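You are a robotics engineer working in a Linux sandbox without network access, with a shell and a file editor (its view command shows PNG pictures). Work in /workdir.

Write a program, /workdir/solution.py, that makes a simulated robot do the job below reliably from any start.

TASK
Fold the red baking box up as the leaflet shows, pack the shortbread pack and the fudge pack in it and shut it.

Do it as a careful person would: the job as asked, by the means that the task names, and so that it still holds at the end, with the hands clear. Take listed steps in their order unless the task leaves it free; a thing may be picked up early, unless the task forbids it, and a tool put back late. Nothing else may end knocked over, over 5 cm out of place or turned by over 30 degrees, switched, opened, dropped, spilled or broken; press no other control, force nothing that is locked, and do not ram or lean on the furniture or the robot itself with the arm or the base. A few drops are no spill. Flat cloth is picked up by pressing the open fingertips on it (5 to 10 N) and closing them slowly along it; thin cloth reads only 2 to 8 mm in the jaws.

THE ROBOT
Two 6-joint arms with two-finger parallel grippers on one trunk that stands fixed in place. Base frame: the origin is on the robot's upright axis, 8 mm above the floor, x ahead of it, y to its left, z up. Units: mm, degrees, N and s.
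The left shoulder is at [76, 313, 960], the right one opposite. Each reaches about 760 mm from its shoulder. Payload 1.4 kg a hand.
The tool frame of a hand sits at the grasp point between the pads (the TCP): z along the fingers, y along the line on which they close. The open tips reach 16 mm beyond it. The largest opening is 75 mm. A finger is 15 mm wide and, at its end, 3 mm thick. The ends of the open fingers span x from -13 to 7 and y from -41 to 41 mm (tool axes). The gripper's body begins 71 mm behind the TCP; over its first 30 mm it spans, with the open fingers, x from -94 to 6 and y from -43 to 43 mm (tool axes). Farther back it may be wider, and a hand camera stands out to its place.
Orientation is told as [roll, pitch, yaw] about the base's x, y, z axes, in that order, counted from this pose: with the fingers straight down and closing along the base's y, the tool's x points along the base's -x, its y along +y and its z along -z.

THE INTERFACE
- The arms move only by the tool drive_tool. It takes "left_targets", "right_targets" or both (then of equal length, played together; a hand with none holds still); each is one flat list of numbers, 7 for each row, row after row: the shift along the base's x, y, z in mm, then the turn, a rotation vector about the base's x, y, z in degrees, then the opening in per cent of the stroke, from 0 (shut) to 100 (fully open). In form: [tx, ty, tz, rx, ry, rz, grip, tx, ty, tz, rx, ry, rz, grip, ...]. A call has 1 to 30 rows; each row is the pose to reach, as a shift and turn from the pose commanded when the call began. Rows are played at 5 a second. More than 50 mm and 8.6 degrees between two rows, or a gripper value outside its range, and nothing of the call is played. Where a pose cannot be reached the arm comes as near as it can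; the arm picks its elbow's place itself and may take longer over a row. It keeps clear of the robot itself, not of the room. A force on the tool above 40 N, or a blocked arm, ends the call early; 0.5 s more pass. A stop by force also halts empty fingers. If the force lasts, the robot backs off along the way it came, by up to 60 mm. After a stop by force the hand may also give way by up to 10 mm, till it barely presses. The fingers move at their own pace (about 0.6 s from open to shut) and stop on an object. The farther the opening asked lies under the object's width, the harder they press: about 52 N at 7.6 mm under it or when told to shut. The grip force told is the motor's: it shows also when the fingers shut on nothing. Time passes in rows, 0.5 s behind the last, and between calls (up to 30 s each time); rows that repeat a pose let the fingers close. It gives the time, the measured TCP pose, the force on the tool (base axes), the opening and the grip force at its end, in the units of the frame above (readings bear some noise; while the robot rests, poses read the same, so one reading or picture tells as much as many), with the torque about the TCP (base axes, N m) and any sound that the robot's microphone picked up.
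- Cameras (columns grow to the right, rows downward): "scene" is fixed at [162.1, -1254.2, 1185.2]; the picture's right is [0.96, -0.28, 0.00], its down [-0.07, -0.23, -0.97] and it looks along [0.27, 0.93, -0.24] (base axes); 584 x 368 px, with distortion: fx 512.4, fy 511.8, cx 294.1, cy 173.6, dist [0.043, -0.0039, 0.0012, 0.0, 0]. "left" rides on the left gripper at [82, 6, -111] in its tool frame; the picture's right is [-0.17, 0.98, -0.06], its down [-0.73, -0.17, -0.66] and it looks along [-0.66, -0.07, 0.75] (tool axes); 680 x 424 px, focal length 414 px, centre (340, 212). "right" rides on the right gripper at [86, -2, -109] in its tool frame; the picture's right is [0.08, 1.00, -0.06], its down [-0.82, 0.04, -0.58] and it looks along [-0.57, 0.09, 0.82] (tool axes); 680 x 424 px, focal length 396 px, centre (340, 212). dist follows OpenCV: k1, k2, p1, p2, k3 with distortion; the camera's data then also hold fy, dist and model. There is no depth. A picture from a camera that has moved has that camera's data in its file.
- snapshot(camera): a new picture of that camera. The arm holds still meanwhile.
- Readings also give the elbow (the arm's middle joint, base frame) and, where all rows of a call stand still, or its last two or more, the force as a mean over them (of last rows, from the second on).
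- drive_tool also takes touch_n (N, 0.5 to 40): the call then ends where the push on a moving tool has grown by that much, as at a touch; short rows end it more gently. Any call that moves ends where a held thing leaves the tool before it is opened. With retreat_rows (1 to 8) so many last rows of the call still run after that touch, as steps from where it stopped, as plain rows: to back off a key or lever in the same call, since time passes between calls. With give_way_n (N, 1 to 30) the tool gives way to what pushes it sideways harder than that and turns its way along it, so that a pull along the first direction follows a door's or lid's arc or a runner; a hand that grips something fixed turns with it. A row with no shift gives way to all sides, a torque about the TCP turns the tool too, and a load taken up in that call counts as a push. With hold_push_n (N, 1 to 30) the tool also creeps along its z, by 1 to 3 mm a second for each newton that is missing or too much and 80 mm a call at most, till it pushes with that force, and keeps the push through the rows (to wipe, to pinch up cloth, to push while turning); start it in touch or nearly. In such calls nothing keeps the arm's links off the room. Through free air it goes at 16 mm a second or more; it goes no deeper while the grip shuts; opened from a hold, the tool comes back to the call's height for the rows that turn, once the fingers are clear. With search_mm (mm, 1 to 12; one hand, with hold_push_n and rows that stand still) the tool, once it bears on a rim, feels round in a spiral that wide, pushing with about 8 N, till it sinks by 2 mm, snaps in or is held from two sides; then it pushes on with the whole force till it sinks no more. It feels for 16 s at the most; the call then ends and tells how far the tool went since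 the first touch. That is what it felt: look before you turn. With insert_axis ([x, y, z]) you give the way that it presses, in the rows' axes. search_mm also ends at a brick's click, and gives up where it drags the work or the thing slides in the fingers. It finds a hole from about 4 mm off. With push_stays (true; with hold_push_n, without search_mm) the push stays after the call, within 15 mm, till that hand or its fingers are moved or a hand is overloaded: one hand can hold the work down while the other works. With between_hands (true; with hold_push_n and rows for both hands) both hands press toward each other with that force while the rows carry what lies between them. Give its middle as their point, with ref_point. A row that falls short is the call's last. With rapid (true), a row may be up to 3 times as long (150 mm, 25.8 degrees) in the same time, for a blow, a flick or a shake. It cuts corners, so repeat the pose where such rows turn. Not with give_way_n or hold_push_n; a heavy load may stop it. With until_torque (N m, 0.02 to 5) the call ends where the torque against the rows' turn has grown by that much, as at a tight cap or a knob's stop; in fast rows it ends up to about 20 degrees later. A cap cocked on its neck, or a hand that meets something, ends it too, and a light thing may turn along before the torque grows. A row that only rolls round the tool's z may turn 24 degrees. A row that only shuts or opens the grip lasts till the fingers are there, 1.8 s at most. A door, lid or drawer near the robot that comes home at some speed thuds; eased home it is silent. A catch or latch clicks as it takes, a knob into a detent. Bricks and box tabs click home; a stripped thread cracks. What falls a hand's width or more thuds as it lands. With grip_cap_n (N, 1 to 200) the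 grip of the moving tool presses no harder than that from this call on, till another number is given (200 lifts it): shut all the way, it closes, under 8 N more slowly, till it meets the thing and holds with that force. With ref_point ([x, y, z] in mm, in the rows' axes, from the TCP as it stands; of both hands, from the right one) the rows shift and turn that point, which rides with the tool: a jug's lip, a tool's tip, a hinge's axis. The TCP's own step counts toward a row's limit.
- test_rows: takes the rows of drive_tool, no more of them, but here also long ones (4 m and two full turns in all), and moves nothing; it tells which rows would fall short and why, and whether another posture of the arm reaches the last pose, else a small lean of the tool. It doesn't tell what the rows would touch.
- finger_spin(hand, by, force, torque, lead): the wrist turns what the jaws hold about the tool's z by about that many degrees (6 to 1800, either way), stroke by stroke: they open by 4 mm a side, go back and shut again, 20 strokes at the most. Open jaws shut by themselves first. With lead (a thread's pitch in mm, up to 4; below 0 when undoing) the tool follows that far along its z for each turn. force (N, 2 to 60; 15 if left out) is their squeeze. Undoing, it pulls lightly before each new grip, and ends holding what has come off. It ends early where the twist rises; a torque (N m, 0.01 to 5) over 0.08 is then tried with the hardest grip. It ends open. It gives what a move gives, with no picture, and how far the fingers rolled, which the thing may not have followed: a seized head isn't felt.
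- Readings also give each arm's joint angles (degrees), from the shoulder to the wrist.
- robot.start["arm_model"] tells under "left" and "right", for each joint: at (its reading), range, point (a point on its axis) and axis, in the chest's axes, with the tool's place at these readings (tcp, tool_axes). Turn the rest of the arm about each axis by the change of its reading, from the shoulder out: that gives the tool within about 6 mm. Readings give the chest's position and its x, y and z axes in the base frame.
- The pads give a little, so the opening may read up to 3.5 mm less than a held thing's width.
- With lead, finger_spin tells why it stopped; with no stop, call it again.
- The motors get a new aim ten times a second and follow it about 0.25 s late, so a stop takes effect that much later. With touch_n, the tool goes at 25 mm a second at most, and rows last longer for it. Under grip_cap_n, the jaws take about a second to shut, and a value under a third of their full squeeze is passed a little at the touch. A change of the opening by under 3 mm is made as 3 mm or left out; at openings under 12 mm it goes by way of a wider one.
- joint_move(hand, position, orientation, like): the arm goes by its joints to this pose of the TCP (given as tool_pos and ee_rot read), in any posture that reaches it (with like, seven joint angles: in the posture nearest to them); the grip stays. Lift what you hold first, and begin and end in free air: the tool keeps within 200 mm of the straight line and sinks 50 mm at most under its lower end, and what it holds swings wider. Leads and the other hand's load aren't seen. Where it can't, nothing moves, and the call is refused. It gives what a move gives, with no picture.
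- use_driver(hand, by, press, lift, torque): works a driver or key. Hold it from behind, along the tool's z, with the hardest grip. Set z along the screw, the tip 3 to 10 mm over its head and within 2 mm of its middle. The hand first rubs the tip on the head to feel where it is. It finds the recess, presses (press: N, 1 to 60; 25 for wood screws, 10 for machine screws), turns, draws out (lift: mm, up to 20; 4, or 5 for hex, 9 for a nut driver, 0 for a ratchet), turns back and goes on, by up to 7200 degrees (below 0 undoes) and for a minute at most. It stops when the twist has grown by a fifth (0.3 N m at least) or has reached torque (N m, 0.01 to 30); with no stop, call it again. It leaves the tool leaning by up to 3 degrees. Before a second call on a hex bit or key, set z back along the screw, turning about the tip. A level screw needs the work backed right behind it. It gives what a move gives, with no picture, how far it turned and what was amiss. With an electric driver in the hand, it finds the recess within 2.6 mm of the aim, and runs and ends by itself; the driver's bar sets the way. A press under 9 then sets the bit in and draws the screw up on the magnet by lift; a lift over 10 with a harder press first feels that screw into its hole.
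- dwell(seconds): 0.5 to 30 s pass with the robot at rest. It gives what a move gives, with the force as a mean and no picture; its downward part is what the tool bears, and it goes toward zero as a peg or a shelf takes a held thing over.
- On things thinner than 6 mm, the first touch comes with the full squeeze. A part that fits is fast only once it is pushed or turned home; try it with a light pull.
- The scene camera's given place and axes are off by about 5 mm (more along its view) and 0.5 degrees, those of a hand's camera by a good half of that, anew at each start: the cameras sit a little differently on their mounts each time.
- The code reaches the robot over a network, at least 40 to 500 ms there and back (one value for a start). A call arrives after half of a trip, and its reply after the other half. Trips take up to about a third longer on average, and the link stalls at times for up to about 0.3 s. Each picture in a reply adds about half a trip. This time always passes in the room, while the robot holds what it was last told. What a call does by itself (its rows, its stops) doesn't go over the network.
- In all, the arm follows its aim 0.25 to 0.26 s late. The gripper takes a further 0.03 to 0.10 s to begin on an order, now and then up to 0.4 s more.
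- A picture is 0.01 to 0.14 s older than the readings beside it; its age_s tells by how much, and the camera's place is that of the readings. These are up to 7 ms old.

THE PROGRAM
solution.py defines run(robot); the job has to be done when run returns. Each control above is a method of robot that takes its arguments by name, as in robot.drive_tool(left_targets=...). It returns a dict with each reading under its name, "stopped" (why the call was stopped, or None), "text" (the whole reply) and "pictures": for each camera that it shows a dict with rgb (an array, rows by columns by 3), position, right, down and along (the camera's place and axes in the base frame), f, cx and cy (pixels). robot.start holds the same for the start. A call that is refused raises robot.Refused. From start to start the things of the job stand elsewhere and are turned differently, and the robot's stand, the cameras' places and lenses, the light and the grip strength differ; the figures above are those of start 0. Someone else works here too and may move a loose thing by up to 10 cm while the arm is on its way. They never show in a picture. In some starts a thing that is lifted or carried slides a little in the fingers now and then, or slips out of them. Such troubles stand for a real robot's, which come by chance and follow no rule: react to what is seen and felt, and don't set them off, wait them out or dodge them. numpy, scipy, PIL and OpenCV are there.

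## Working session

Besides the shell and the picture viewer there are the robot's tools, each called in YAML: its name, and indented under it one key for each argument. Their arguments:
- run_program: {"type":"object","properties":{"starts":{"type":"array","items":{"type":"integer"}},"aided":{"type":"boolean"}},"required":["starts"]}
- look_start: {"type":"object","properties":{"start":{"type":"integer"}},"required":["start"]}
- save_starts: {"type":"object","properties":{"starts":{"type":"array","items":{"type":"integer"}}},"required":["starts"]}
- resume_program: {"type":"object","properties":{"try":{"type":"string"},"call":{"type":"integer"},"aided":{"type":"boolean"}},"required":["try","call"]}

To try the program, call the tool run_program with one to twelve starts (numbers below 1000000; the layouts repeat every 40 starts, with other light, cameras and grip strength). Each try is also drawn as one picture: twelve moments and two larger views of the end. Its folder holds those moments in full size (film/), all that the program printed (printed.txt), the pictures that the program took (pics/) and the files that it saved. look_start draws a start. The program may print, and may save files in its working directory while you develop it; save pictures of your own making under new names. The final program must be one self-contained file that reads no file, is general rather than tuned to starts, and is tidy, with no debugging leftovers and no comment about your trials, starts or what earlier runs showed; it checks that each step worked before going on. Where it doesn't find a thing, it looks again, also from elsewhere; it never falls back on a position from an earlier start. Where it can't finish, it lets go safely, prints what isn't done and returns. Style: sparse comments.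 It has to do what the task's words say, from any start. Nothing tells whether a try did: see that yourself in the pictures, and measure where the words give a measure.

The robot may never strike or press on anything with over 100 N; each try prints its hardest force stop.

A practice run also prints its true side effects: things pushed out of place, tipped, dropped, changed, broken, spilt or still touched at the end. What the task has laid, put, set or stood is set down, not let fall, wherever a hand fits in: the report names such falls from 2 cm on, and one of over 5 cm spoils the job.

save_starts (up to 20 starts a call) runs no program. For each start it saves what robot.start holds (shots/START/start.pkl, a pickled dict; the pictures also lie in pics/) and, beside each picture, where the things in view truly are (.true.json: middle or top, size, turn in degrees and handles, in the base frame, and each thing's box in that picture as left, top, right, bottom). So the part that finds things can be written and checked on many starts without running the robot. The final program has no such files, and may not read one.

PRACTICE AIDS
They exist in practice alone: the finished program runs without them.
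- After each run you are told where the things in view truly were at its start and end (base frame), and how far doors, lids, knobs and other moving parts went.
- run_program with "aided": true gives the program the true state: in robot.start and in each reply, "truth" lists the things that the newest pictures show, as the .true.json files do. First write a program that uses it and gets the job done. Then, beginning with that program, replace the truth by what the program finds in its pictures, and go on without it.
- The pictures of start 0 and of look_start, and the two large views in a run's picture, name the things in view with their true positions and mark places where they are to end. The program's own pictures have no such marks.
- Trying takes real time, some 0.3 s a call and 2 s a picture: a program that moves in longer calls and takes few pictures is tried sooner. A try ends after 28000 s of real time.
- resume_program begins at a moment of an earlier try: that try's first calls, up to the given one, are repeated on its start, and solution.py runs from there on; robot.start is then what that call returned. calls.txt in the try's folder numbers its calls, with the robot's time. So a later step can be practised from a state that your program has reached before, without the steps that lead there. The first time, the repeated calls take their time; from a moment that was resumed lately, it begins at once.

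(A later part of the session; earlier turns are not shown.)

```bash
cd /workdir && cat src/j_fold.py
```

```text
# ---------------------------------------------------------------- folding

PINCH_TILTS = (-1.7, -2., -1.2, -2.4, -1.7, -.6, -3., -2.)


def panel_length(name):
    _, point, out, outline = PANELS[name]
    return ((np.array(outline) - point) @ out).max() - 3 * (name == 'inner')


class Folder(Packer):
    def across(self, hand, name):
        """The plane across a crease that lies on the table, facing its panel's free edge."""
        _, point, out, _ = PANELS[name]
        middle, out = np.array([*point, 0.]), np.array([*out, 0.])
        blade = self.away if out[1] else Y if hand == self.front_hand else -Y
        return Plane(self.tracker, middle - blade * (50 if 'side' in name else 28 if 'wing' in name else 0), out, blade, 12)

    def lifted(self, name):
        """Whether a panel can be pushed on from outside; a low wing would take the lid up with it."""
        return self.angle(name) > (55 if 'wing' in name else 16)

    def pinch(self, hand, name, attempt, rolls=(33, 30, 27, 24)):
        """Pinches a panel's edge against a finger pressed behind its crease and rolls it up; True if it is lifted."""
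        at, arm, length = self.across(hand, name), self.arms[hand], panel_length(name)
        tilt, floor, wide = PINCH_TILTS[attempt % len(PINCH_TILTS)] - .6 * ('wing' in name), HALF_CARD + 1.1, 74
        foot = start = length + 4 - wide
        if arm.halted or np.linalg.norm(at.fingertip(arm, -1) - [foot, floor + 10, 0]) > 20:
            self.approach(hand, at(foot, 80, tilt, wide, -1), *[name] * (attempt > 0))
        self.move(hand, at(foot, floor + 10, tilt, wide, -1))
        if not self.look(hand, name):
            self.withdraw(hand)
            return False
        if self.lifted(name):
            return True
        self.move(hand, at(foot, floor + 5, tilt, wide, -1))
        self.settle(hand, 2, 2, 0)
        self.move(hand, *(at(foot, floor, tilt, wide, -1, push, press) for push, press in ((0, 0), (0, 4), (-4, 23))), step=6)
        self.feel(hand, -at.leading, floor)
        arm.extra = np.zeros(6)
        foot, _, aside = at.fingertip(arm, -1)
        self.move(hand, at(foot, floor, tilt, wide, -1, -4, 23, aside))
        span = at.fingertip(arm) - at.fingertip(arm, -1)
        trim = np.clip(tilt - atan2(span[1], span[0]), -1.5, 1.5)

        def rolled(roll):
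            chord = -foot * cos(roll) + np.sqrt(length ** 2 - (foot * sin(roll)) ** 2)
            return at(foot, floor, roll + trim, chord, -1, -4.5, 23, aside, tighter=25)
        top = next((roll for roll in rolls if self.room(hand, rolled(roll)) > 0), rolls[-1])
        self.move(hand, *[rolled(tilt)] * 3, rolled(tilt + 4), rolled(top), step=7, grip_cap_n=13)
        foot, rest = at.fingertip(arm, -1)[0], min(self.angle(name) + 19 * (arm.squeeze > 4), 45)
        # Short of 60 degrees from the jaws' line, the edge would jam on the pad instead of sliding.
        if 'wing' in name and self.angle(name) > 22 and arm.width + foot * cos(top) < length * cos(60) and not arm.halted:
            self.move(hand, rolled(top).but(width=18, tighter=0), step=2, grip_cap_n=UNCAPPED)
            rest = 74
        self.move(hand, at(foot, floor, top, wide, -1, 0, 10, aside), at(foot, floor + 12, top, wide, -1, aside=aside),
                  at(start, floor + 12, 0, wide, -1), grip_cap_n=UNCAPPED)
        self.tracker.expect(name, rest, 5)
        return self.lifted(name) and not arm.halted

    def bend(self, hand, name, top, moment, press):
        """Pushes a lifted panel over to the angle top and presses it there, since the card springs back by nearly half.

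        The trailing finger hooks over the free edge, so that the leading one cannot slide down the panel."""
        at, length = self.across(hand, name), panel_length(name)
        lever, begin, raised = length - 10, np.clip(self.angle(name) - 4, 18, 80), 0

        def on(angle, force):
            width, up = np.interp(angle, (55, 90, 120), (60, 24, 13)), np.interp(angle, (90, 120), (raised, 0))
            if angle < 90:
                return at(length * cos(angle) + HALF_CARD, up + length * sin(angle) - 9, 0, width, 1, -force, -.2 * force * cos(angle))
            return at(lever * cos(angle) + HALF_CARD * sin(angle), up + lever * sin(angle) - 3 * cos(angle), 0, width, 1,
                      -force * sin(angle), -force * cos(angle))
        if at.fingertip(self.arms[hand])[1] > 40 or 'wing' in name:
            self.tracker.expect('lid', self.angle('lid'), 3 if hangs_on(name, 'lid') else .3)
            self.approach(hand, at(length * cos(begin) + 10, 80, 0, STROKE))
            raised = max(at.place(self.tracker.box.crease(name)[0])[1] - 4, 0)
            self.move(hand, at(length * cos(begin) + 10, raised + length * sin(begin) - 9, 0, 70))
        elif begin < 55:
            self.move(hand, at(length + 5, length * sin(begin) - 9, 0, 72), step=6)
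        if begin < 55:
            self.move(hand, on(begin, 0), on(begin + 12, 2), on(55, moment / length), on(65, moment / length), step=6)
            self.settle(hand, 3, 1)
        for angles in ((80, 90, 102), (112, 122), (135,)):
            if angles[0] <= top:
                self.move(hand, *(on(min(angle, top), moment / lever * np.clip((angle - begin) / 60, 0, 1)) for angle in angles), step=5)
                self.settle(hand, 3, 3)
        if top > 135:
            self.move(hand, on(min(top, 155), moment / lever), on(top, moment / lever), step=4)
        if press:
            self.move(hand, on(top, 0).but(force=at(0, 0, push=-14 * sin(top), press=press).force))
        self.arms[hand].extra = np.zeros(6)
        self.move(hand, *(on(angle, 2.5) for angle in (160, 135) if angle < top), at(0, length - 8, 0, 30), at(24, length - 8, 0, 60), at(24, 80, 0, 60))

    def fold_up(self, hand, name, enough, bends, lookout, hold):
        """Raises a lying panel till it rests at enough degrees; bends holds top, moment, press and the rest angle that they give."""
        done = []

        def attempt(k):
            hold()
            if not self.lifted(name) and not self.pinch(hand, name, k):
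                return False
            *recipe, rest = bends[min(len(done), len(bends) - 1)]
            self.bend(hand, name, *recipe)
            ears = [ear for ear in CREASES if PANELS[ear][0] == name]
            for crease in (name, *ears):
                self.tracker.expect(crease, rest if crease == name else -24, 10)
            if lookout:
                self.inspect(hand, lookout, name)
            else:
                self.approach(hand, self.across(hand, name)(24, 80, 0, 60), name)
            if self.angle(name) > rest - 25:
                done.append(k)
            return self.angle(name) > enough - min(len(done) - 1, 4)
        self.insist(attempt, 24, f'the {name} does not stand up')

    def hold_base(self, hand, press=24.):
        y, facing, roll = (72, -Y, 28) if hand == self.lid_hand else (-20, Y, 20)
        if self.angle('left back ear') > 45:
            y = min(y, 42)
        self.hold_in_place(hand, self.plane(-15, y, facing), HALF_CARD, roll, 0, press)

    def hold_back(self):
        self.hold_in_place(self.front_hand, self.plane(0, 80, Y, 10), 2.5, 0, 70)

    def hold_in_place(self, *hold):
        for _ in range(3):
            self.hold(*hold)
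            if self.in_place(22, 8):
                return
            self.rest(*HANDS)
            self.arrange()
        raise Unfinished('the box does not stay in its place')

    def fold_sides(self):
        for name in ('right side', 'left side'):
            self.fold_up(self.front_hand, name, 83, ((153, 195, 25, 86), (156, 195, 28, 88)), -115, lambda: self.hold_base(self.lid_hand))

    def turn_ear(self, hand, name):
        """Sweeps an ear in with the shut fingers, then squeezes it against its wall."""
        _, (x, y), _, _ = PANELS[name]
        plane = Plane(self.tracker, (0, 0), -np.sign(x) * X, -np.sign(y) * Y, 38)

        def at(x, y, z, width, roll=0, finger=1, push=0., nudge=0.):
            return plane(-x, z, roll, width, finger, push, aside=-y, nudge=nudge)
        self.approach(hand, at(50, 126, 80, STROKE))
        self.move(hand, at(114, 62, 66, 0, 2), at(110, 62, 14, 0, 6))
        self.move(hand, at(106, 95, 12, 0, 8), at(92, 120, 12, 0, 15, 1, 1), at(74, 120, 12, 0, 15, 1, 1.5), at(61, 112, 12, 0, 15, 1, 1, .6),
                  at(56, 100, 12, 0, 15, 1, .3, 1), step=5)
        self.move(hand, at(58, 101, 18, 20), at(58, 101, 18, 62), at(56, 82, 18, 62, 0, 1, 0, 1), at(63, 66, 18, 52, 0, 1, -.5, 1), step=5)
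        self.move(hand, *(at(88.5, 58, 18, width, 0, -1) for width in (26, 9, 9)), step=4)
        self.move(hand, at(88.5, 56, 18, STROKE, 0, -1), step=6)
        self.move(hand, at(100, 56, 18, STROKE, 0, -1), at(100, 50, 80, STROKE, 0, -1))
        self.tracker.expect(name, 92, 6)

    def turn_ears(self, end):
        hand, lookout, press = (self.lid_hand, 115, 18) if end == 'back' else (self.front_hand, -115, 24)
        ears = [f'right {end} ear', f'left {end} ear']

        def attempt(k):
            self.hold_base(OTHER[hand], press)
            for ear in ears:
                if self.angle(ear) < (87.5 - k if k else 70):
                    self.turn_ear(hand, ear)
            self.inspect(hand, lookout, *ears)
            return min(map(self.angle, ears)) >= 86.5 - k
        self.insist(attempt, 6, f'the {end} ears do not stay in')

    def fold_ears(self):
        self.turn_ears('back')
        self.turn_ears('front')

    def raise_front(self, hand, at):
        """Gets under the inner wall's lifted edge and swings it up together with the front wall."""
        def under(angle, radius):
            return at(-radius * cos(angle) - 3 * sin(angle), radius * sin(angle), 42 - angle / 5, 0, 1, 2 * sin(angle) + .5 * cos(angle), -2.6 * cos(angle))
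        if at.fingertip(self.arms[hand])[1] > 40:
            self.approach(hand, at(-115, 110, 42, STROKE))
        self.move(hand, at(-115, 30, 42))
        self.move(hand, at(-115, 4, 42), at(-113, .5, 42, press=2), at(-91, .5, 42, push=1.5, press=1), step=5)
        self.move(hand, *(under(angle, np.interp(angle, (10, 60), (89, 78))) for angle in (10, 20, 30, 45, 60, 75)), under(99, 82), step=8)
        for name, angle in (('front', 87), ('rim', 12), ('inner', 17)):
            self.tracker.expect(name, angle, 8)

    def roll_in(self, hand, at, again):
        """Rolls the rim and the inner wall over the ears, while the trailing finger backs the front wall."""
        def over(angle, radius=34., roll=22):
            ahead = radius * sin(angle) - 3 * cos(angle)
            return at(ahead + 2.6, 48 + radius * cos(angle), roll, ahead + .7 * roll, 1, 5 * cos(angle + 15), 5 * sin(angle + 15))
        if again:
            self.approach(hand, at(-42, 75, 35, 60, -1))
            self.move(hand, at(-42, 30, 35, 55, -1), at(-25, 30, 35, 55, -1, 1), at(-2, 30, 35, 52, -1, 5.5), step=6)
        else:
            self.move(hand, over(30, 31), over(45, 31), over(60, 31), over(75, 32), step=4)
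        self.move(hand, over(90), over(105), over(120), over(135, roll=10), step=4)
        self.move(hand, at(25.6, 20, 0, 29, 1, -1, 5), step=4)
        self.move(hand, *[at(19.6, 18, 0, 19, press=4)] * 2, grip_cap_n=15)
        self.move(hand, at(25.6, 9, 0, 28, press=3), step=4)
        for cap in (20, 30, 40, UNCAPPED):
            if self.arms[hand].width > 12:
                self.move(hand, *[at(4, 8)] * 3, step=30, grip_cap_n=cap)
        # The tabs find their slots only under a light squeeze, with the inner finger drawing them down.
        for cap in (25, 15, 9):
            self.move(hand, *[at(4, 7, -6, press=8)] * 3, grip_cap_n=cap)
        self.move(hand, at(21.6, 16, 0, 36), at(21.6, 66, 0, 36), grip_cap_n=UNCAPPED)
        for name, angle in (('front', 90), ('rim', 80), ('inner', 100), ('left side', 89), ('right side', 89)):
            self.tracker.expect(name, angle, 6)

    def seat(self, hand):
        """Presses on the rim till both tabs have clicked home."""
        at = Plane(self.tracker, -87 * Y, X, Y)
        self.approach(hand, at(0, 85, 0, STROKE, 0))
        for x in (0, 48, -48):
            self.move(hand, at(x, 64))
            self.move(hand, *(at(x, 50, press=press) for press in (0, 3, 22)), step=4)
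            self.move(hand, at(x, 50), at(x, 64), step=6)
            if self.clicks != 1:
                break
        return self.clicks >= 2

    def fold_front(self):
        hand, at = self.front_hand, self.plane(0, -91.6, Y)

        def roll(k):
            self.hold_base(self.lid_hand)
            if self.angle('front') < 30 and not self.pinch(hand, 'inner', k, (30, 27, 24)):
                return False
            self.raise_front(hand, at)
            if self.look(hand, 'front') and self.angle('front') < 45:
                self.tracker.expect('rim', 2, 5)
                self.inspect(hand, -170, 'front', 'inner')
                return False
            self.roll_in(hand, at, False)
            return True

        def lock(k):
            self.hold_base(self.lid_hand)
            if k:
                self.roll_in(hand, at, True)
            return self.seat(hand)
        self.clicks = 0
        self.insist(roll, 14, 'the front wall cannot be raised')
        self.insist(lock, 6, 'the front wall does not lock')
        for name in ('front', 'rim', 'inner'):
            self.tracker.expect(name, 89.5, 1)

    def lift_lid(self, hand, top, end):
        """Takes the lid by its flap, lifts it till the back wall stands at the angle top, and lets go at the angle end."""
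        at, back, fresh = self.plane(0, 91.6, -Y, 25), self.angle('back'), top > 80

        def grip(angle, width, depth=24., pull=0., short=0.):
            flap = np.clip(self.angle('flap') - 10, 35 - angle, 104 - angle) if fresh else min(self.angle('flap') + 2, 126 - angle)
            ahead, up, _ = at.place(self.tracker.box.folded({'back': angle, 'lid': 0, 'flap': flap}).at(0, 312.5 + depth, 0, 'flap'))
            return at(ahead - short, max(up, 17.5), 90 - angle - flap, width, 0, -pull * cos(angle + 15), -pull * sin(angle + 15))
        self.approach(hand, grip(back, STROKE, 110), 'flap')
        short = np.clip(44 - self.angle('flap'), 0, 22)
        self.move(hand, grip(back, 36, 55, 0, short))
        self.move(hand, grip(back, 36, 26, 0, short), grip(back, 36), step=6)
        self.close_on(hand, grip(back + 2, 0), 14)
        # The pull keeps the lid in line with the back wall till the wall's own crease has given way.
        self.move(hand, *(grip(max(angle, back), 0, pull=5 * fresh) for angle in (10, 24, 38)), step=14)
        self.move(hand, *(grip(angle, 0, pull=2.5 * fresh) for angle in np.linspace(50, top, 3)), step=16)
        self.move(hand, *(grip(angle, 0) for angle in np.linspace(top, end, 4)[1:]), step=18)
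        self.move(hand, grip(end, 50), grip(end, 50, 75), grip_cap_n=UNCAPPED)
        self.tracker.expect('lid', 0, 3)

    def fold_back(self):
        """Stands the back wall up with the lid, then lays it down again to get at the wings."""
        hand, at = self.lid_hand, self.plane(0, 91.6, -Y, 8)

        def upon(angle, force):
            return at(-200 * cos(angle), 200 * sin(angle) + HALF_CARD, .3 * angle, 0, 1, -force * sin(angle), force * cos(angle))

        def attempt(k):
            self.hold_base(self.front_hand)
            if not self.lifted('flap') and not self.pinch(hand, 'flap', k):
                return False
            self.lift_lid(hand, 95, 36)
            self.tracker.expect('back', 31, 10)
            self.approach(hand, at(-165, 235, 16), 'back')
            raised = self.angle('back') > 22
            self.move(hand, upon(55, 0), *(upon(angle, .8) for angle in (45, 30, 15, 0)), upon(0, 10), step=16)
            self.tracker.expect('back', 0, .5)
            self.tracker.expect('lid', 0, 2)
            return raised
        # An ear that stands out over the crease would wedge the wall.
        self.turn_ears('back')
        self.insist(attempt, 14, 'the back wall cannot be raised')

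    def fold_wings(self):
        hand = self.lid_hand
        self.withdraw(hand)
        self.fold_up(hand, 'flap', 45, ((112, 185, 0, 60),), None, lambda: self.hold_base(self.front_hand))
        for name in ('right wing', 'left wing'):
            self.fold_up(hand, name, 89, ((174, 190, 10, 93), (177, 190, 16, 95)), 320, self.hold_back)

    def on_lid(self, at, angle, radius, roll, moment=0., width=0., finger=1, above=0.):
        return at(radius * sin(angle) - 3 * cos(angle), 48 + radius * cos(angle) + HALF_CARD * sin(angle) + above, roll, width, finger,
                  moment / radius * cos(angle), moment / radius * sin(angle))

    def swing_lid(self, hand, at):
        def under(angle, radius=195.):
            return at(-radius * cos(angle) - 3 * sin(angle), radius * sin(angle), 50 - angle / 10, 0, 1, angle / 100 * sin(angle), -angle / 100 * cos(angle))
        self.move(hand, at(-268, 8, 50), step=18)
        self.move(hand, under(2, 212), under(10, 205), under(20), under(30))
        self.move(hand, *map(under, (45, 60, 75, 90)), step=16)
        self.move(hand, *(self.on_lid(at, angle, 148, 41 - angle / 5, 180) for angle in (15, 30, 45)), step=10)
        self.move(hand, self.on_lid(at, 60, 148, 29, 180), step=6)
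        self.tracker.expect('back', 90, 2)
        self.tracker.expect('lid', 60, 4)

    def tuck(self):
        """One hand backs the box; the other stands astride the lid's front crease, curls the flap in and presses the lid home."""
        front, back, at = self.front_hand, self.lid_hand, self.plane(0, 91.6, -Y)

        def astride(lid, flap, depth, pull, press):
            box = self.tracker.box.folded({'back': 88, 'lid': lid, 'flap': flap})
            rear = at.place(box.at(0, 267.5, -HALF_CARD, 'lid'))
            span = at.place(box.at(0, 312.5 + depth, -HALF_CARD, 'flap')) - rear
            return at(*rear[:2], atan2(span[1], span[0]), np.linalg.norm(span), -1, -pull, press)
        self.move(back, self.on_lid(at, 69, 105, 40, 180), step=8)
        self.tracker.expect('lid', 71, 4)
        self.move(front, at(232, 130, -20, 74), self.on_lid(at, 70, 141, -20, 0, 74, -1, 40))
        self.look(front)
        self.move(front, self.on_lid(at, 70, 141, -20, 90, 74, -1), step=6)
        self.move(back, self.on_lid(at, 55, 100, 40), at(-33, 70, 20), at(-20, 20, 5), at(-12, 8, 5))
        self.move(back, at(-12, -HALF_CARD, 5), at(-12, -HALF_CARD, 5, push=2, press=16), step=4)
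        self.move(front, *(astride(72, flap, 28, pull, 1.4) for flap, pull in ((40, 0), (60, 0), (80, 1.5), (95, 2.5), (108, 3))), step=4)
        self.settle(front, 2.5)
        self.move(front, astride(82, 108, 28, 3, 2), step=4)
        self.arms[front].extra = np.zeros(6)
        self.move(front, astride(84, 95, 18, 1, 2), astride(86, 80, 6, 0, 2), step=4)
        self.move(front, self.on_lid(at, 89, 128, 8, 200, 45, -1), step=4)
        self.settle(front, 2, 3, 10)
        self.move(front, self.on_lid(at, 89, 128, 8, 0, 45, -1), self.on_lid(at, 90, 150, -10, 0, STROKE, -1, 90))
        self.move(back, at(-12, -HALF_CARD, 5), at(-24, 10, 15), at(-80, 110, 20))
        for name, angle in (('back', 88), ('lid', 90), ('flap', 89)):
            self.tracker.expect(name, angle, 3)

    def shut(self):
        hand, at, rim = self.lid_hand, self.plane(0, 91.6, -Y, 8), self.plane(0, -88, Y)

        def swing(k):
            self.hold(self.front_hand, rim, 51, 30, 0, 10)
            if self.angle('back') < (3.5 if k else 20):
                self.lift_lid(hand, 66, 20)
            self.approach(hand, at(-280, 140, 42, STROKE), 'back')
            if self.angle('back') < 3.5:
                return False
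            self.swing_lid(hand, at)
            self.move(self.front_hand, rim(0, 51, 30), rim(-50, 71, 30))
            return True

        def attempt(_):
            self.rest(hand)
            if self.angle('back') + self.angle('lid') < 145:
                self.insist(swing, 5, 'the lid cannot be lifted')
            else:
                self.go(self.front_hand, at(232, 130, -20, 74))
                self.go(hand, self.on_lid(at, 30, 120, 40))
                self.move(hand, self.on_lid(at, 50, 110, 40, 100))
            self.tuck()
            return self.looks_shut()
        self.insist(attempt, 3, 'the lid does not stay shut')

    def looks_shut(self):
        self.inspect(self.front_hand, -125, 'lid')
        if any(self.spot(kind, [self.last_view], self.tracker.box.origin, 70) for kind in PACKS):
            self.tracker.expect('back', 48, 8)
            self.tracker.expect('lid', 35, 12)
        return self.angle('back') + self.angle('lid') > 170

    def pack(self):
        self.rest(*HANDS)
        self.tracker.unsettle(3, 1.5)
        self.tracker.expect('back', 1, 2)
        for kind, y in zip(sorted(PACKS, key=lambda kind: self.locate(kind).place[1] * self.away[0]), (-29, 39)):
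            self.pack_in(kind, y)


def run(robot):
    job = Folder(robot)
    steps = [('find the things', job.survey), ('make room', job.arrange), ('raise the side walls', job.fold_sides),
             ('turn the ears in', job.fold_ears), ('lock the front wall', job.fold_front), ('raise the back wall', job.fold_back),
             ('fold the wings and the flap', job.fold_wings), ('pack the box', job.pack), ('shut the lid', job.shut)]
    try:
        while steps:
            steps[0][1]()
            steps.pop(0)
    except (Unfinished, robot.Refused) as reason:
        print(f'Stopped: {reason}. Not done: {", ".join(name for name, _ in steps)}.')
    try:
        job.let_go()
    except (Unfinished, robot.Refused) as reason:
        print(f'The hands could not be taken clear: {reason}.')
```

```bash
cd /workdir && cat dev/hx.py dev/mk.sh dev/o.sh dev/tr.sh dev/ed.py; cat src/g_things.py src/f_room.py
```

```text
# ---- development harness
import pickle, builtins, os
np.set_printoptions(precision=1,suppress=True,linewidth=170)
def print(*a,**k):
    with open('out.txt','a') as f: builtins.print(*a,**k,file=f)
TRUE={'left side':'left side','right side':'right side','left front ear':'left front ear','right front ear':'right front ear','left back ear':'left back ear','right back ear':'right back ear','front wall':'front','wall top':'rim','inner wall':'inner','back wall':'back','lid':'lid','left lid wing':'left wing','right lid wing':'right wing','lid flap':'flap'}
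def short(n): return ''.join(w[0] for w in n.split()).upper() if ' ' in n else n
def fv(v,f='%.0f'): return '('+' '.join(f%x for x in v)+')'
class Spy:
    def __init__(s,r): s.r=r; s.start=r.start; s.Refused=r.Refused; s.T={}; s.calls=s.bangs=0; s.clock=0; s.note(r.start)
    def note(s,r):
        s.now={t['name'].replace('red baking box ','').replace('red baking ',''):t for t in r.get('truth') or []}; s.T.update(s.now); s.clock=r.get('clock',s.clock); s.last=r if 'clock' in r else getattr(s,'last',r)
        ex={k:v for k,v in r.items() if not k.startswith(('left_','right_','chest')) and k not in('text','clock','truth','pictures','taken','arm_model','stops so far') and 'joints allow' not in k and 'mean' not in k and v is not None}
        if ex and 'clock' in r and s.calls:
            import re
            print('!',s.calls,re.sub(r"hand out of reach, approached as far as the arm can|[{}'\"]|row \d+|the |; short.*",'',str(r.get('stopped') or ex))[:70]); trace('>>',r.get('stopped') or ex)
            s.bangs+=1
            if s.bangs>7: raise RuntimeError('too many stops')
        return r
    def __getattr__(s,k):
        def f(**a): s.calls+=1; return s.note(getattr(s.r,k)(**a))
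        return f
    def angles(s): return {TRUE[k]:t['now'] for k,t in s.now.items() if k in TRUE}
def trace(*a):
    with open('trace.txt','a') as f: builtins.print(*a,file=f)
def both(*a): print(*a); trace('>>',*a)
class DevJob(Folder):
    log=[]; wr=[]; shown={}; depth=0
    def view(s,name,pic=None):
        v=super().view(name,pic); p=dict(v.cam.pic); p['rgb']=cv2.imencode('.png',p['rgb'])[1]
        s.log.append(dict(name=name,pic=p,eye=v.cam.eye,q=v.q,load=v.load,x=s.tracker.x.copy(),P=s.tracker.P.copy(),truth=dict(s.robot.T),call=s.robot.calls,by=s.who(),arms={h:(a.q,a.load,a.width) for h,a in s.arms.items()})); return v
    def who(s):
        import traceback
        st=[f for f in traceback.extract_stack() if f.filename==DevJob.who.__code__.co_filename and f.lineno<trace.__code__.co_firstlineno and f.name not in('look','approach','go','attempt','insist','move','<listcomp>','<genexpr>')]
        return '%s:%d'%(st[-1].name,st[-1].lineno) if st else ''
    def off(s):
        t=s.robot.T.get('box'); b=s.tracker.box
        return np.r_[(b.R.T@(t['centre']-b.origin))[:3],(t['yaw']-b.yaw+90)%180-90] if t else np.zeros(4)
    def fresh(s,n): return s.robot.angles().get(n,np.nan)
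    def true(s,n): return {TRUE[k]:t['now'] for k,t in s.robot.T.items() if k in TRUE}.get(n,np.nan)
    def look(s,h,*creases):
        ok=super().look(h,*creases); e=s.log[-1]; e['post']=s.tracker.x.copy(); e['creases']=creases; e['ok']=ok
        bad=[n for n in CREASES if abs(s.angle(n)-s.fresh(n))>(5 if n in creases else 15)]
        (both if not ok or set(bad)&set(creases) else trace)(s.robot.calls,'look#%d'%(len(s.log)-1),h[0],e['by'],'' if ok else 'LOST',fv(s.off()),*['%s=%.0f/%.0f'%(short(n),s.angle(n),s.true(n)) for n in dict.fromkeys([*creases,*bad])])
        if CHEAT:
            for n in set(bad)&set(creases): s.tracker.expect(n,s.true(n),3)
        return ok
    def spot(s,kind,*a,**k):
        ok=super().spot(kind,*a,**k); t=s.robot.T.get(kind+' pack'); d=np.r_[(s.packs[kind].place-t['centre'])[:2],(s.packs[kind].yaw-t['yaw']+90)%180-90] if ok and t else np.zeros(3)
        (both if ok==('looks_shut' in s.who()) or abs(d).max()>25 else trace)(s.robot.calls,'spot#%d'%(len(s.log)-1),kind,s.who(),fv(d) if ok else 'NONE',fv(t['centre']) if t else ''); return ok
    def play(s,orders,**k):
        try: return super().play(orders,**k)
        finally:
            for h in orders: s.show(h,s.who())
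    def show(s,h,tag=''):
        a=s.arms[h]; b=s.tracker.box; f=a.aim.finger if a.aim else 0; n=a.now(f); out=''
        for k,v in s.robot.angles().items():
            if abs(v-s.shown.get(k,0))>.9: out+=' %s=%.0f'%(short(k),v); s.shown[k]=v
        s.wr.append((h,a.q,a.order,a.wrench))
        d=s.off()
        if abs(d-s.shown.get('d',0)).max()>=1.5: out+=' dB'+fv(d); s.shown['d']=d
        trace(s.robot.calls,tag,h[0],fv(b.R.T@(n.point-b.origin)),'e'+fv(b.R.T@(n.point-a.aim.point)) if a.aim else '','r'+fv(b.R.T@rvec_(n.R@a.aim.R.T)) if a.aim else '','F'+fv(b.R.T@a.force(f)),'|%.0f w%.0f/%.0f'%(np.linalg.norm(s.robot.last[h+'_contact_force']),a.width,a.squeeze),out)
    def keep(s,step):
        d={k:v for k,v in s.__dict__.items() if k not in('robot','last_view')}; d['shown']=s.shown; d['step']=step; d['calls']=s.robot.calls; d['T']=s.robot.T
        pickle.dump(dump(d),open('state_%s_%d.pkl'%(step,s.robot.calls),'wb'))
    def restore(s):
        import base64,zlib
        D=[undump(pickle.loads(zlib.decompress(base64.b64decode(b))),{}) for b in BLOBS]
        s.__dict__.update(min(D,key=lambda d:sum(np.linalg.norm(d['arms'][h].p-s.arms[h].p) for h in HANDS))); s.robot.calls=s.calls; s.robot.T={**s.T,**s.robot.T}
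        for a in s.arms.values(): a.tracker=s.tracker; a.cap=getattr(a,'cap',200)
        if s.table: Table.looks_bare=lambda *a:True
def report(name,after):
    f=getattr(Folder,name)
    def g(s,*a,**k):
        c=s.robot.calls; r=f(s,*a,**k); both(c,name,after(s,r,*a)); return r
    setattr(DevJob,name,g)
def ang(s,*n): return ' '.join('%s=%.0f'%(short(k),s.true(k)) for k in n)
report('pinch',lambda s,r,h,n,k,*a:'%d%s'%(k,'+' if r else '-')+ang(s,n))
report('bend',lambda s,r,h,n,*a:ang(s,n)); report('turn_ear',lambda s,r,h,n:ang(s,n))
for n_ in('raise_front','roll_in','seat'): report(n_,lambda s,r,*a:ang(s,'front','rim','inner')+' c%d'%s.clicks)
for n_ in('fold_back','lift_lid','swing_lid','tuck'): report(n_,lambda s,r,*a:ang(s,'back','lid','flap'))
report('slide',lambda s,r,path,spots:'%s%s'%(fv([*(path[-1].origin-path[0].origin)[:2],wrap(path[-1].yaw-path[0].yaw)]),fv(s.off()[[0,1,3]])))
report('pick',lambda s,r,k:'%s %s'%(k,r)); report('draw_near',lambda s,r,k:'')
report('survey',lambda s,r:'edge %.0f %.0f box %s off%s'%(s.table.crossing,s.table.yaw,fv([*s.tracker.box.origin,s.tracker.box.yaw]),fv(s.off())))
def inbox(s,k):
    t,b=s.robot.T.get(k+' pack'),s.robot.T.get('box')
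    return fv([*(np.array(t['centre'])-b['centre'])@s.tracker.box.R,(t['yaw']-b['yaw'])%180]) if t else ''
report('pack_in',lambda s,r,k,x:inbox(s,k))
STEPS=['survey','arrange','fold_sides','fold_ears','fold_front','fold_back','fold_wings','pack','shut','let_go']
def run(robot):
    g=DevJob(Spy(robot)); g.step='survey'
    if BLOBS and robot.start.get('clock',0)>0: g.restore()
    try:
        for step in STEPS[STEPS.index(g.step):]:
            g.keep(step)
            if step==STOP: break
            getattr(g,step)()
        both('END t=%.0f calls=%d pics=%d'%(g.robot.clock,g.robot.calls,len(g.log)))
    except (Unfinished,robot.Refused) as e: both('FAILED',g.robot.calls,step,e)
    except Exception:
        import traceback; both(traceback.format_exc()[-60 if g.robot.bangs>7 else -400:])
    finally: pickle.dump(g.log,open('log.pkl','wb')); pickle.dump(g.wr,open('wr.pkl','wb'))
rvec_=rotvec
def dump(o):
    if isinstance(o,np.ndarray): return ('@nd',o.tolist())
    if isinstance(o,np.generic): return o.item()
    if isinstance(o,dict): return {k:dump(v) for k,v in o.items()}
    if isinstance(o,(list,tuple)): return type(o)(dump(v) for v in o)
    if hasattr(o,'__dict__'): return ('@obj',type(o).__name__,dump({k:v for k,v in o.__dict__.items() if not(k=='tracker' and type(o).__name__=='Arm') and k!='looks'}))
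    return o
def undump(o,m):
    if isinstance(o,tuple) and o and isinstance(o[0],str):
        if o[0]=='@nd': return np.array(o[1])
        if o[0]=='@obj': x=object.__new__(globals()[o[1]]); x.__dict__.update(undump(o[2],m)); return x
    if isinstance(o,dict): return {k:undump(v,m) for k,v in o.items()}
    if isinstance(o,(list,tuple)): return type(o)(undump(v,m) for v in o)
    return o
def frame(z,y):
    z=unit(z); y=unit(y-z*(y@z)); return np.column_stack([np.cross(y,z),y,z])
#!/bin/bash
# usage: mk.sh STOP CHEAT [state files]
cd /workdir; cat src/*.py dev/hx.py > solution.py
python3 - "$@" >> solution.py <<'P'
import sys,zlib,base64
print("STOP=%r\nCHEAT=%s\nBLOBS=%r"%(sys.argv[1],sys.argv[2],[base64.b64encode(zlib.compress(open(f,'rb').read())).decode() for f in sys.argv[3:]]))
P
#!/bin/bash
# o.sh N: out.txt of the last N runs, without the routine lines
date +%d_%T
for d in $(ls -d /workdir/runs/* | tail -${1:-1}); do echo -n "== $(basename $d): "; cut -c1-${2:-110} $d/out.txt | grep -Ev "turn_ear ...=(8[6-9]|9[0-5])|raise_front front=(8[4-9]|90)|roll_in front=90 rim=(7[6-9]|8.)|heard: click, click|seat front=89 rim=(88|89|90) .*c2|pack_in \(-?[0-5] (-2[5-9]|-3[0-3]|3[6-9]|4[0-3]) 1[12] |pick .*\)$| fold_back back|lift_lid back=(.|29|3[0-2]) lid=-?[01] |swing_lid back=9[01] lid=(5[89]|6[012])|tuck back=(8[6-9]|9[01]) lid=9[0-4] flap=8[5-9]|pinch [0-2]\+|pinch 0-|pinch [12]-.W=[234].|pinch 3\+.W=[67]|bend .S=(7[5-9]|8.)|bend .W=9.|bend flap=(5[5-9]|6[0-5])" | sed -E 's/^[0-9]+ (pinch|bend) //; s/  +/ /g; s/-0\b/0/g; s/^0 survey //' | tr '\n' '|' | sed 's/|  */|/g'; echo; done
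#!/bin/bash
# tr.sh RUN from to [exclude regex]
awk -v a=$2 -v b=$3 '$1!=">>" && $1>=a && $1<=b' /workdir/runs/$1/trace.txt | grep -Ev "${4:-zzzz}" | sed 's/-0\b/0/g; s/ r(0 0 0)//; s/ F(0 0 0)//; s/  */ /g; s/:[0-9]*\([0-9][0-9]\) /:\1 /' | cut -c1-170
import glob
def sub(old,new,count=1):
    hits=[f for f in sorted(glob.glob('/workdir/src/*.py'))+['/workdir/dev/hx.py'] if old in open(f).read()]
    assert len(hits)==1,(hits,old[:80])
    s=open(hits[0]).read(); assert count==0 or s.count(old)==count,(s.count(old),old[:80])
    open(hits[0],'w').write(s.replace(old,new))
def redef(new):
    """replace the method/function with the same name as the first def in new"""
    import re
    m=re.match(r'\n*( *)def (\w+)\(',new); ind,name=m.groups(); new=new.strip('\n')+'\n'
    hits=[f for f in sorted(glob.glob('/workdir/src/*.py')) if re.search(r'^%sdef %s\('%(ind,name),open(f).read(),re.M)]
    assert len(hits)==1,(hits,name)
    L=open(hits[0]).read().split('\n'); idx=[i for i,l in enumerate(L) if l.startswith('%sdef %s('%(ind,name))]; assert len(idx)==1,name
    i=idx[0]; j=i+1
    while j<len(L) and (not L[j].strip() or L[j].startswith(ind+' ')): j+=1
    while not L[j-1].strip(): j-=1
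    open(hits[0],'w').write('\n'.join(L[:i]+new.rstrip('\n').split('\n')+L[j:]))
def drop(name,ind='    '):
    redef('%sdef %s():\n%s    @@'%(ind,name,ind)); sub('%sdef %s():\n%s    @@\n\n'%(ind,name,ind)+'\n'*(not ind),'')


# ---------------------------------------------------------------- finding the blank, the table's edge and the packs

PACKS = ('shortbread', 'fudge')
PACK_HALF = np.array([67.5, 26, 10])


def find_blank(tracker, views):
    """Sets the tracker on the flat blank; False if the views do not show it."""
    tracker.x[PLACE] = 440, 0, 742
    rough = tracker.match(views, 360, np.arange(0, 360, 5))
    x, P, best = tracker.x, tracker.P, (150, tracker.x, tracker.P)
    for place, yaw in ((rough.origin, rough.yaw), (rough.at(0, 150), rough.yaw + 180)):
        tracker.x, tracker.P = x.copy(), P.copy()
        tracker.x[PLACE], tracker.x[YAW] = place, yaw
        found = sum(tracker.follow(view) for view in views)
        if found > best[0]:
            best = (found, tracker.x, tracker.P)
    _, tracker.x, tracker.P = best
    return tracker.x is not x


def pack_pattern(kind, yaw, step):
    """The redness of a pack's top and of the table round it, and where this pattern counts."""
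    along, across, _ = np.moveaxis(abs(level_grid(0, 84, step) @ spin(2, yaw)), -1, 0)

    def within(length, width):
        return np.clip(np.minimum(length - along, width - across) / step + .5, 0, 1)
    top = within(*PACK_HALF[:2])
    pattern = .6 * top - .75 * within(55.5, 16.5) if kind == 'shortbread' else -.8 * top + .65 * within(52.5, 26)
    return pattern, within(*PACK_HALF[:2] + 6)


def match_pack(kind, view, cam, middle, reach, step, yaws):
    """The best fit of a pack's top within reach of middle, on its level: likeness, place and yaw."""
    grid = level_grid(middle, np.add(reach, 84), step)
    tone, shown = cam.top_view(view.tone, grid)
    shown = shown & (cam.top_view(view.dark, grid)[0] == 0)
    tone, best, n = tone * shown, (0., middle, 0.), round(84 / step)
    for yaw in yaws:
        pattern, mask = pack_pattern(kind, yaw, step)
        count = np.maximum(correlate(shown, mask), 1)
        t, tt, p, pp, tp = (correlate(a, b * mask) / count for a, b in ((tone, 1), (tone ** 2, 1), (shown, pattern), (shown, pattern ** 2), (tone, pattern)))
        own = np.average((pattern - np.average(pattern, weights=mask)) ** 2, weights=mask)
        likeness = (tp - t * p) / np.sqrt((abs(tt - t * t) + .004) * np.maximum(pp - p * p, own)) * np.minimum(1, 1.6 * count / mask.sum())
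        i, j = np.unravel_index(likeness.argmax(), likeness.shape)
        if likeness[i, j] > best[0]:
            best = (likeness[i, j], grid[i + n, j + n], yaw)
    return best


def find_pack(kind, view, cam, middle, reach):
    _, place, yaw = match_pack(kind, view, cam, middle, reach, 4., np.arange(0, 180, 7.5))
    likeness, place, yaw = match_pack(kind, view, cam, place, 7, 1., yaw + np.arange(-6, 6.1))
    tone, shown = cam.top_view(view.tone, place + level_grid(0, (60, 12), 6) @ spin(2, yaw).T)
    ends, label = tone[::20][shown[::20]], tone[3:-3][shown[3:-3]]
    if not len(ends) or not len(label):
        return 0., place, yaw
    contrast = np.median(ends) - np.median(label)
    return likeness * (contrast > .15 if kind == 'shortbread' else contrast < -.1 and np.median(ends) < .1), place, yaw


class Table:
    """The table's near edge, and how much each of some views looks like its bare top."""

    def __init__(self, tracker, views):
        self.level, self.looks = tracker.box.origin[2] - HALF_CARD, []
        patch = level_grid([460, 0, self.level], (100, 420), 8)
        for view in views:
            cam = tracker.camera(view)[0]
            colour = np.dstack([view.tone / .07, (view.light[..., 1] - view.light[..., 2]) / .1, view.light[..., 1] / .25])
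            wood, shown = cam.top_view(colour, patch)
            shown &= cam.top_view(view.card, patch)[0] < 0
            if shown.sum() > 100:
                self.looks.append((view, cam, colour, 1 / (1 + ((colour - np.median(wood[shown], 0)) ** 2).sum(2) / 3)))
        self.crossing, self.yaw = self.find_edge()
        self.origin, self.R = np.array([self.crossing, 0, self.level]), spin(2, self.yaw)

    def find_edge(self):
        """Where the edge crosses y = 0, and its yaw."""
        crossings, yaws, along = np.meshgrid(np.arange(130., 380, 2), np.arange(-18., 18.1, .75), np.arange(-480., 481, 20), indexing='ij')
        points = np.stack([crossings - along * sin(yaws), along * cos(yaws), 0 * along + self.level], -1).reshape(-1, along.shape[2], 3)
        score = 0
        for view, cam, colour, like in self.looks:
            near = X * np.maximum(cam.depth(points)[..., None] / cam.focal[0] * 2, 4)
            (inner, shown), (outer, _) = (cam.top_view(colour, points + s * near) for s in (1, -1))
            inside, outside = (np.mean([cam.top_view(like, points + s * (near + d * X))[0] for d in (0, 15, 40)], 0) for s in (1, -1))
            shown &= cam.sees(points - near - 40 * X) & (cam.top_view(view.card, points - near)[0] <= 0)
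            for height in (845, 920):
                shown &= (points + (cam.eye - points) * (height - self.level) / (cam.eye[2] - self.level))[..., 0] > 158
            score += (shown * np.tanh(np.linalg.norm(inner - outer, axis=2) / 1.5) * (inside - outside)).sum(1)
        return crossings[..., 0].flat[np.argmax(score)], yaws[..., 0].flat[np.argmax(score)]

    def place(self, points):
        """How far behind the edge, and how far along it."""
        return ((points - self.origin) @ self.R)[..., :2]

    def looks_bare(self, points):
        seen = [cam.top_view(like, points[None] * [1, 1, 0] + self.level * Z) for _, cam, _, like in self.looks]
        return np.mean(np.max([like * shown for like, shown in seen], 0) > .5) > .8


# ---------------------------------------------------------------- room for the hands

# Balls that fill a hand: place in tool axes from the fingertips, radius, and the finger that they ride on.
BALLS = np.array([(x, y, -91, 16, 0) for x in (-80, -56, -32, -8) for y in (-36, -12, 12, 36)]
                 + [(-44, 0, -121, 32, 0), (-44, 0, -156, 32, 0), (-44, 0, -191, 38, 0), (90, 0, -134, 18, 0), (40, 0, -131, 10, 0)]
                 + [(x, s * y, z, r, s) for s in (1, -1) for x, y, z, r in (
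                     (0, 1, -5, 5), (-5, 3, -18, 8), (-5, 4, -36, 10), (-22, 4, -36, 10), (-6, 8, -62, 13), (-35, 8, -58, 13), (-65, 10, -72, 13))])
RADII = np.r_[BALLS[:, 3], [38] * 4]


def hand_balls(hand, aim):
    q, _ = inverse(hand, aim.tip - aim.R @ TIP, aim.R)
    _, _, _, joints = forward(hand, q)
    forearm = np.linspace(joints[3], joints[2], 5)[:4]
    return np.vstack([(BALLS[:, :3] + np.outer(BALLS[:, 4], Y) * aim.width / 2) @ aim.R.T + aim.tip, forearm])


def gap_to_block(balls, middle, R, half):
    beyond = abs((balls - middle) @ R) - half
    return (np.linalg.norm(np.maximum(beyond, 0), axis=1) + np.minimum(beyond.max(1), 0) - RADII).min()


def gap_to_trunk(balls):
    return min(gap_to_block(balls, [0, 0, 880], np.eye(3), [145, 420, 40]), gap_to_block(balls, [0, 0, 700], np.eye(3), [70, 70, 900]))


def gap_between(balls, others):
    return (np.linalg.norm(balls[:, None] - others, axis=2) - RADII[:, None] - RADII).min()
```

```bash
cd /workdir && dev/tr.sh 080_start73 440 470 | cut -c1-230; ls runs/080_start73 | head -30
```

```text
440 swing_lid:58 l (1 -10 151) e(1 1 -3) |6 w0/39 lid=45 back=90
441 swing_lid:59 l (0 -35 120) e(0 0 -4) |8 w0/39 lid=61
442 swing:02 r (0 -139 68) e(0 -1 -3) |1 w0/35 
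443 tuck:72 l (0 -7 85) e(0 -2 -2) F(0 1 0) |2 w0/39 lid=70
444 tuck:74 r (0 -40 136) e(0 0 -1) |7 w74/0 
445 look#75 r tuck:75 (2 -4 0 0)
446 tuck:76 r (-1 -42 95) e(-1 -3 -3) r(-1 0 0) F(0 0 -1) |2 w74/0 
447 tuck:77 l (1 104 7) e(1 0 -1) |7 w0/39 
448 tuck:78 l (-1 102 -1) e(-1 -2 1) F(0 -2 -15) |18 w0/40 
449 tuck:79 r (-3 -33 86) e(-3 -7 -7) r(-2 1 0) F(0 4 0) |4 w48/2 back=90 flap=100 lid=76
450 settle:32 r (-3 -29 92) e(-3 -3 -2) r(-1 0 0) F(1 4 2) |3 w48/2 flap=110 lid=75
451 settle:32 r (-3 -29 91) e(-3 -3 -2) r(-1 0 0) F(1 4 2) |8 w48/2 flap=112
452 settle:32 r (-1 -25 97) e(-1 1 3) F(1 4 1) |7 w48/2 flap=117 lid=72
453 tuck:81 r (3 -20 83) e(3 12 11) r(3 -1 0) F(1 2 0) |3 w48/2 flap=128 lid=74
454 tuck:83 r (3 -15 91) e(3 18 28) r(7 0 0) F(0 0 -16) |11 w50/16 flap=124 lid=70
455 tuck:84 r (2 -10 102) e(2 26 50) r(10 1 0) F(0 0 -25) |19 w51/31 lid=65
456 settle:32 r (-2 -10 95) e(-2 26 43) r(8 1 0) F(2 -3 -42) |30 w52/51 lid=66
457 settle:32 r (-1 -36 96) F(0 -7 -43) |34 w52/51 
458 let_go:73 r (1 -57 53) F(-2 -1 0) |2 w75/0 flap=88 LBE=90 lid=92 RBE=90
459 withdraw:45 l (-1 104 33) F(1 0 2) |3 w0/39 
calls.txt
film
film.png
log.pkl
out.txt
pics
printed.txt
solution.py
state_arrange_14.pkl
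state_fold_back_241.pkl
state_fold_ears_151.pkl
state_fold_front_207.pkl
state_fold_sides_56.pkl
state_fold_wings_281.pkl
state_pack_376.pkl
state_shut_418.pkl
state_survey_0.pkl
trace.txt
wr.pkl
```

```bash
cd /workdir && for d in runs/079_* runs/080_*; do echo -n "$(basename $d | cut -c10-) "; awk '/ tuck:/{f=1} f' $d/trace.txt | grep -E "^[0-9]+ (tuck|settle)" | sed -n '6,17p' | grep -v "w0/" | sed -E 's/^[0-9]+ (t|s)[a-z]*:[0-9]* . \([^)]*\) e\(-?[0-9]+ ([^)]*)\).* w([0-9]+)\/([0-9]+)/\1(\2)s\4/; s/ (back|L..?|R..?|front|rim|inner)=[-0-9]+//g; s/ dB\([^)]*\)//; s/ +flap=/f/; s/ +lid=/l/; s/ +$//' | tr '\n' ' '; echo; done
```

```text
61 t(-6 -5)s2f94l78 s(-3 -1)s2f103l76 s(-2 -1)s2f105 s(-2 -1)s1 t(-1 -5)s1f107l87 t(-1 -3)s0f90l88 t(-2 -1)s0f87l93 s(-2 -2)s0 s(-1 -1)s0 t(1 -1)s0 
62 t(-4 -5)s1f99l76 s(-2 -1)s2f104l76 s(-2 -0)s2f105 s(-1 0)s1f108 t(-1 -2)s1f107l85 t(-2 -1)s1f91l87 t(-2 -1)s0f87l93 s(1 2)s0 s(-1 -1)s0 t(-0 -6)s0 
63 t(-6 -6)s2f96l78 s(-2 -1)s2f105l77 s(-1 -0)s2f107 t(-2 -1)s1f106l86 t(-2 -3)s0f90l89 t(-1 -1)s0f87l93 s(-1 -2)s0 s(-1 -1)s0 t(1 1)s0 
64 t(-7 -6)s2f100l77 s(-3 -0)s1f108l75 s(-3 -1)s2f109 s(-1 -0)s2f116 t(-0 -2)s1f117l86 t(-3 -4)s0f91l88 t(-2 -2)s0f88l92 s(-2 -2)s0 s(-1 -1)s0 t(1 1)s0 
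65 t(-6 -4)s1f101l75 s(-3 -3)s1f107 s(-1 -0)s1f112 s(-1 -1)s2f113 t(-1 -1)s1l84 t(-3 -3)s0f92l87 t(-2 -1)s0f89l91 s(-2 -1)s0 s(-1 -3)s0f88l92 s(-2 -2)s0 t(1 2)s0 
66 t(-4 -4)s1f100l75 s(-2 -1)s2f104l74 s(-1 -0)s2f107 t(-0 -0)s1l84 t(-2 -3)s0f92l87 t(-1 -2)s0f88l92 s(-0 0)s0 t(-1 -2)s0 
67 t(-6 -6)s1f99l75 s(-3 -2)s2f107l74 s(-2 -0)s2f109 s(-1 -1)s2f112 t(-0 1)s1l83 t(-2 -3)s0f93l86 t(-1 -2)s0f89l91 s(-0 -1)s0 t(-3 -3)s0 
68 t(-6 -5)s1f93l77 s(-3 -2)s1f100 s(-2 -1)s2f103l76 s(-1 0)s2f104 t(-1 -3)s1l86 t(-2 -2)s0f90l88 t(-2 -1)s0f87l93 t(-0 -2)s0 
69 t(-5 -6)s2f95l78 s(-2 -1)s2f102l76 s(-2 -1)s2f104 s(-1 0)s2f104 t(0 0)s1f108l86 t(-2 -3)s0f90l89 t(-2 -2)s0f87l93 s(-1 -2)s0 s(-0 -1)s0 t(1 -0)s0 
70 t(-6 -4)s1f96l77 s(-3 -2)s2f104 s(-2 -2)s2f106l76 s(-1 -1)s3f109 t(-1 -0)s2l85 t(-2 -1)s0f90l88 t(-2 -1)s0f87l93 s(-0 -0)s0 t(-2 -2)s0 
71 t(-7 -5)s2f97l77 s(-3 -2)s2f106l76 s(-2 -1)s1f110 s(-1 -1)s2f114 t(-0 -3)s1l86 t(-3 -4)s0f90l89 t(-2 -1)s0f87l93 s(1 0)s0 s(1 -1)s0 t(-1 -4)s0 
72 t(-6 -5)s2f99l76 s(-3 -2)s2f107l75 s(-2 0)s2f108 s(-1 1)s2f112 t(-1 -0)s2l85 t(-2 -3)s0f91l88 t(-1 -1)s0f88l92 s(-1 -1)s0 s(-1 -1)s0 t(-0 2)s0 
73 t(-7 -7)s2f100l76 s(-3 -2)s2f110l75 s(-3 -2)s2f112 s(1 3)s2f117l72 t(12 11)s2f128l74 t(18 28)s16f124l70 t(26 50)s31l65 s(26 43)s51l66 457 settle:732 r (-1 -36 96)   F(0 -7 -43) |34 w52/51 
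74 t(-8 -7)s2f86l79 s(-5 -3)s2f99l78 s(-2 -1)s2f104 s(-2 -0)s2 t(-2 -4)s2f108l88 t(-1 -2)s0f90 t(-1 -2)s0f87l93 s(0 0)s0 t(0 -4)s0 
75 t(-5 -5)s2f98l77 s(-3 -3)s1f103 s(-2 -1)s1f106l75 s(0 2)s1f111l74 t(-1 -0)s1f109l85 t(-2 -2)s0f91l88 t(-1 -1)s0f87l92 s(-1 -1)s0 t(-0 -1)s0 
76 t(-6 -5)s1f95l76 s(-3 -1)s1f102l75 s(-1 0)s2f108 s(-1 -0)s1 t(-0 -5)s2f109l86 t(-1 -1)s0f91 t(-1 -1)s0f88l92 s(-2 -0)s0 s(1 -1)s0 t(2 -2)s0 
77 
78 t(-5 -5)s1f100l77 s(-3 -2)s2f106 s(-2 -2)s2f108 s(-2 -1)s2f111l76 t(-1 -2)s2f112l86 t(-1 -3)s0f90l88 t(-1 -2)s0f86l93 s(-1 -2)s0 t(-0 -1)s0 
79 t(-6 -5)s2f100l77 s(-3 -3)s1f106 s(-1 2)s2f111l76 s(-1 1)s2 t(-1 1)s2l86 t(-2 -3)s0f90l89 t(-1 -2)s0f86l93 s(0 -0)s0 s(0 -0)s0 t(-0 -2)s0 
80 t(-5 -5)s2f97l79 s(-3 -2)s2f104l78 s(-1 -0)s1f107 t(-1 -2)s1l87 t(-1 -3)s0f90l89 t(-1 -1)s0f87l93 t(-2 -0)s0 
```

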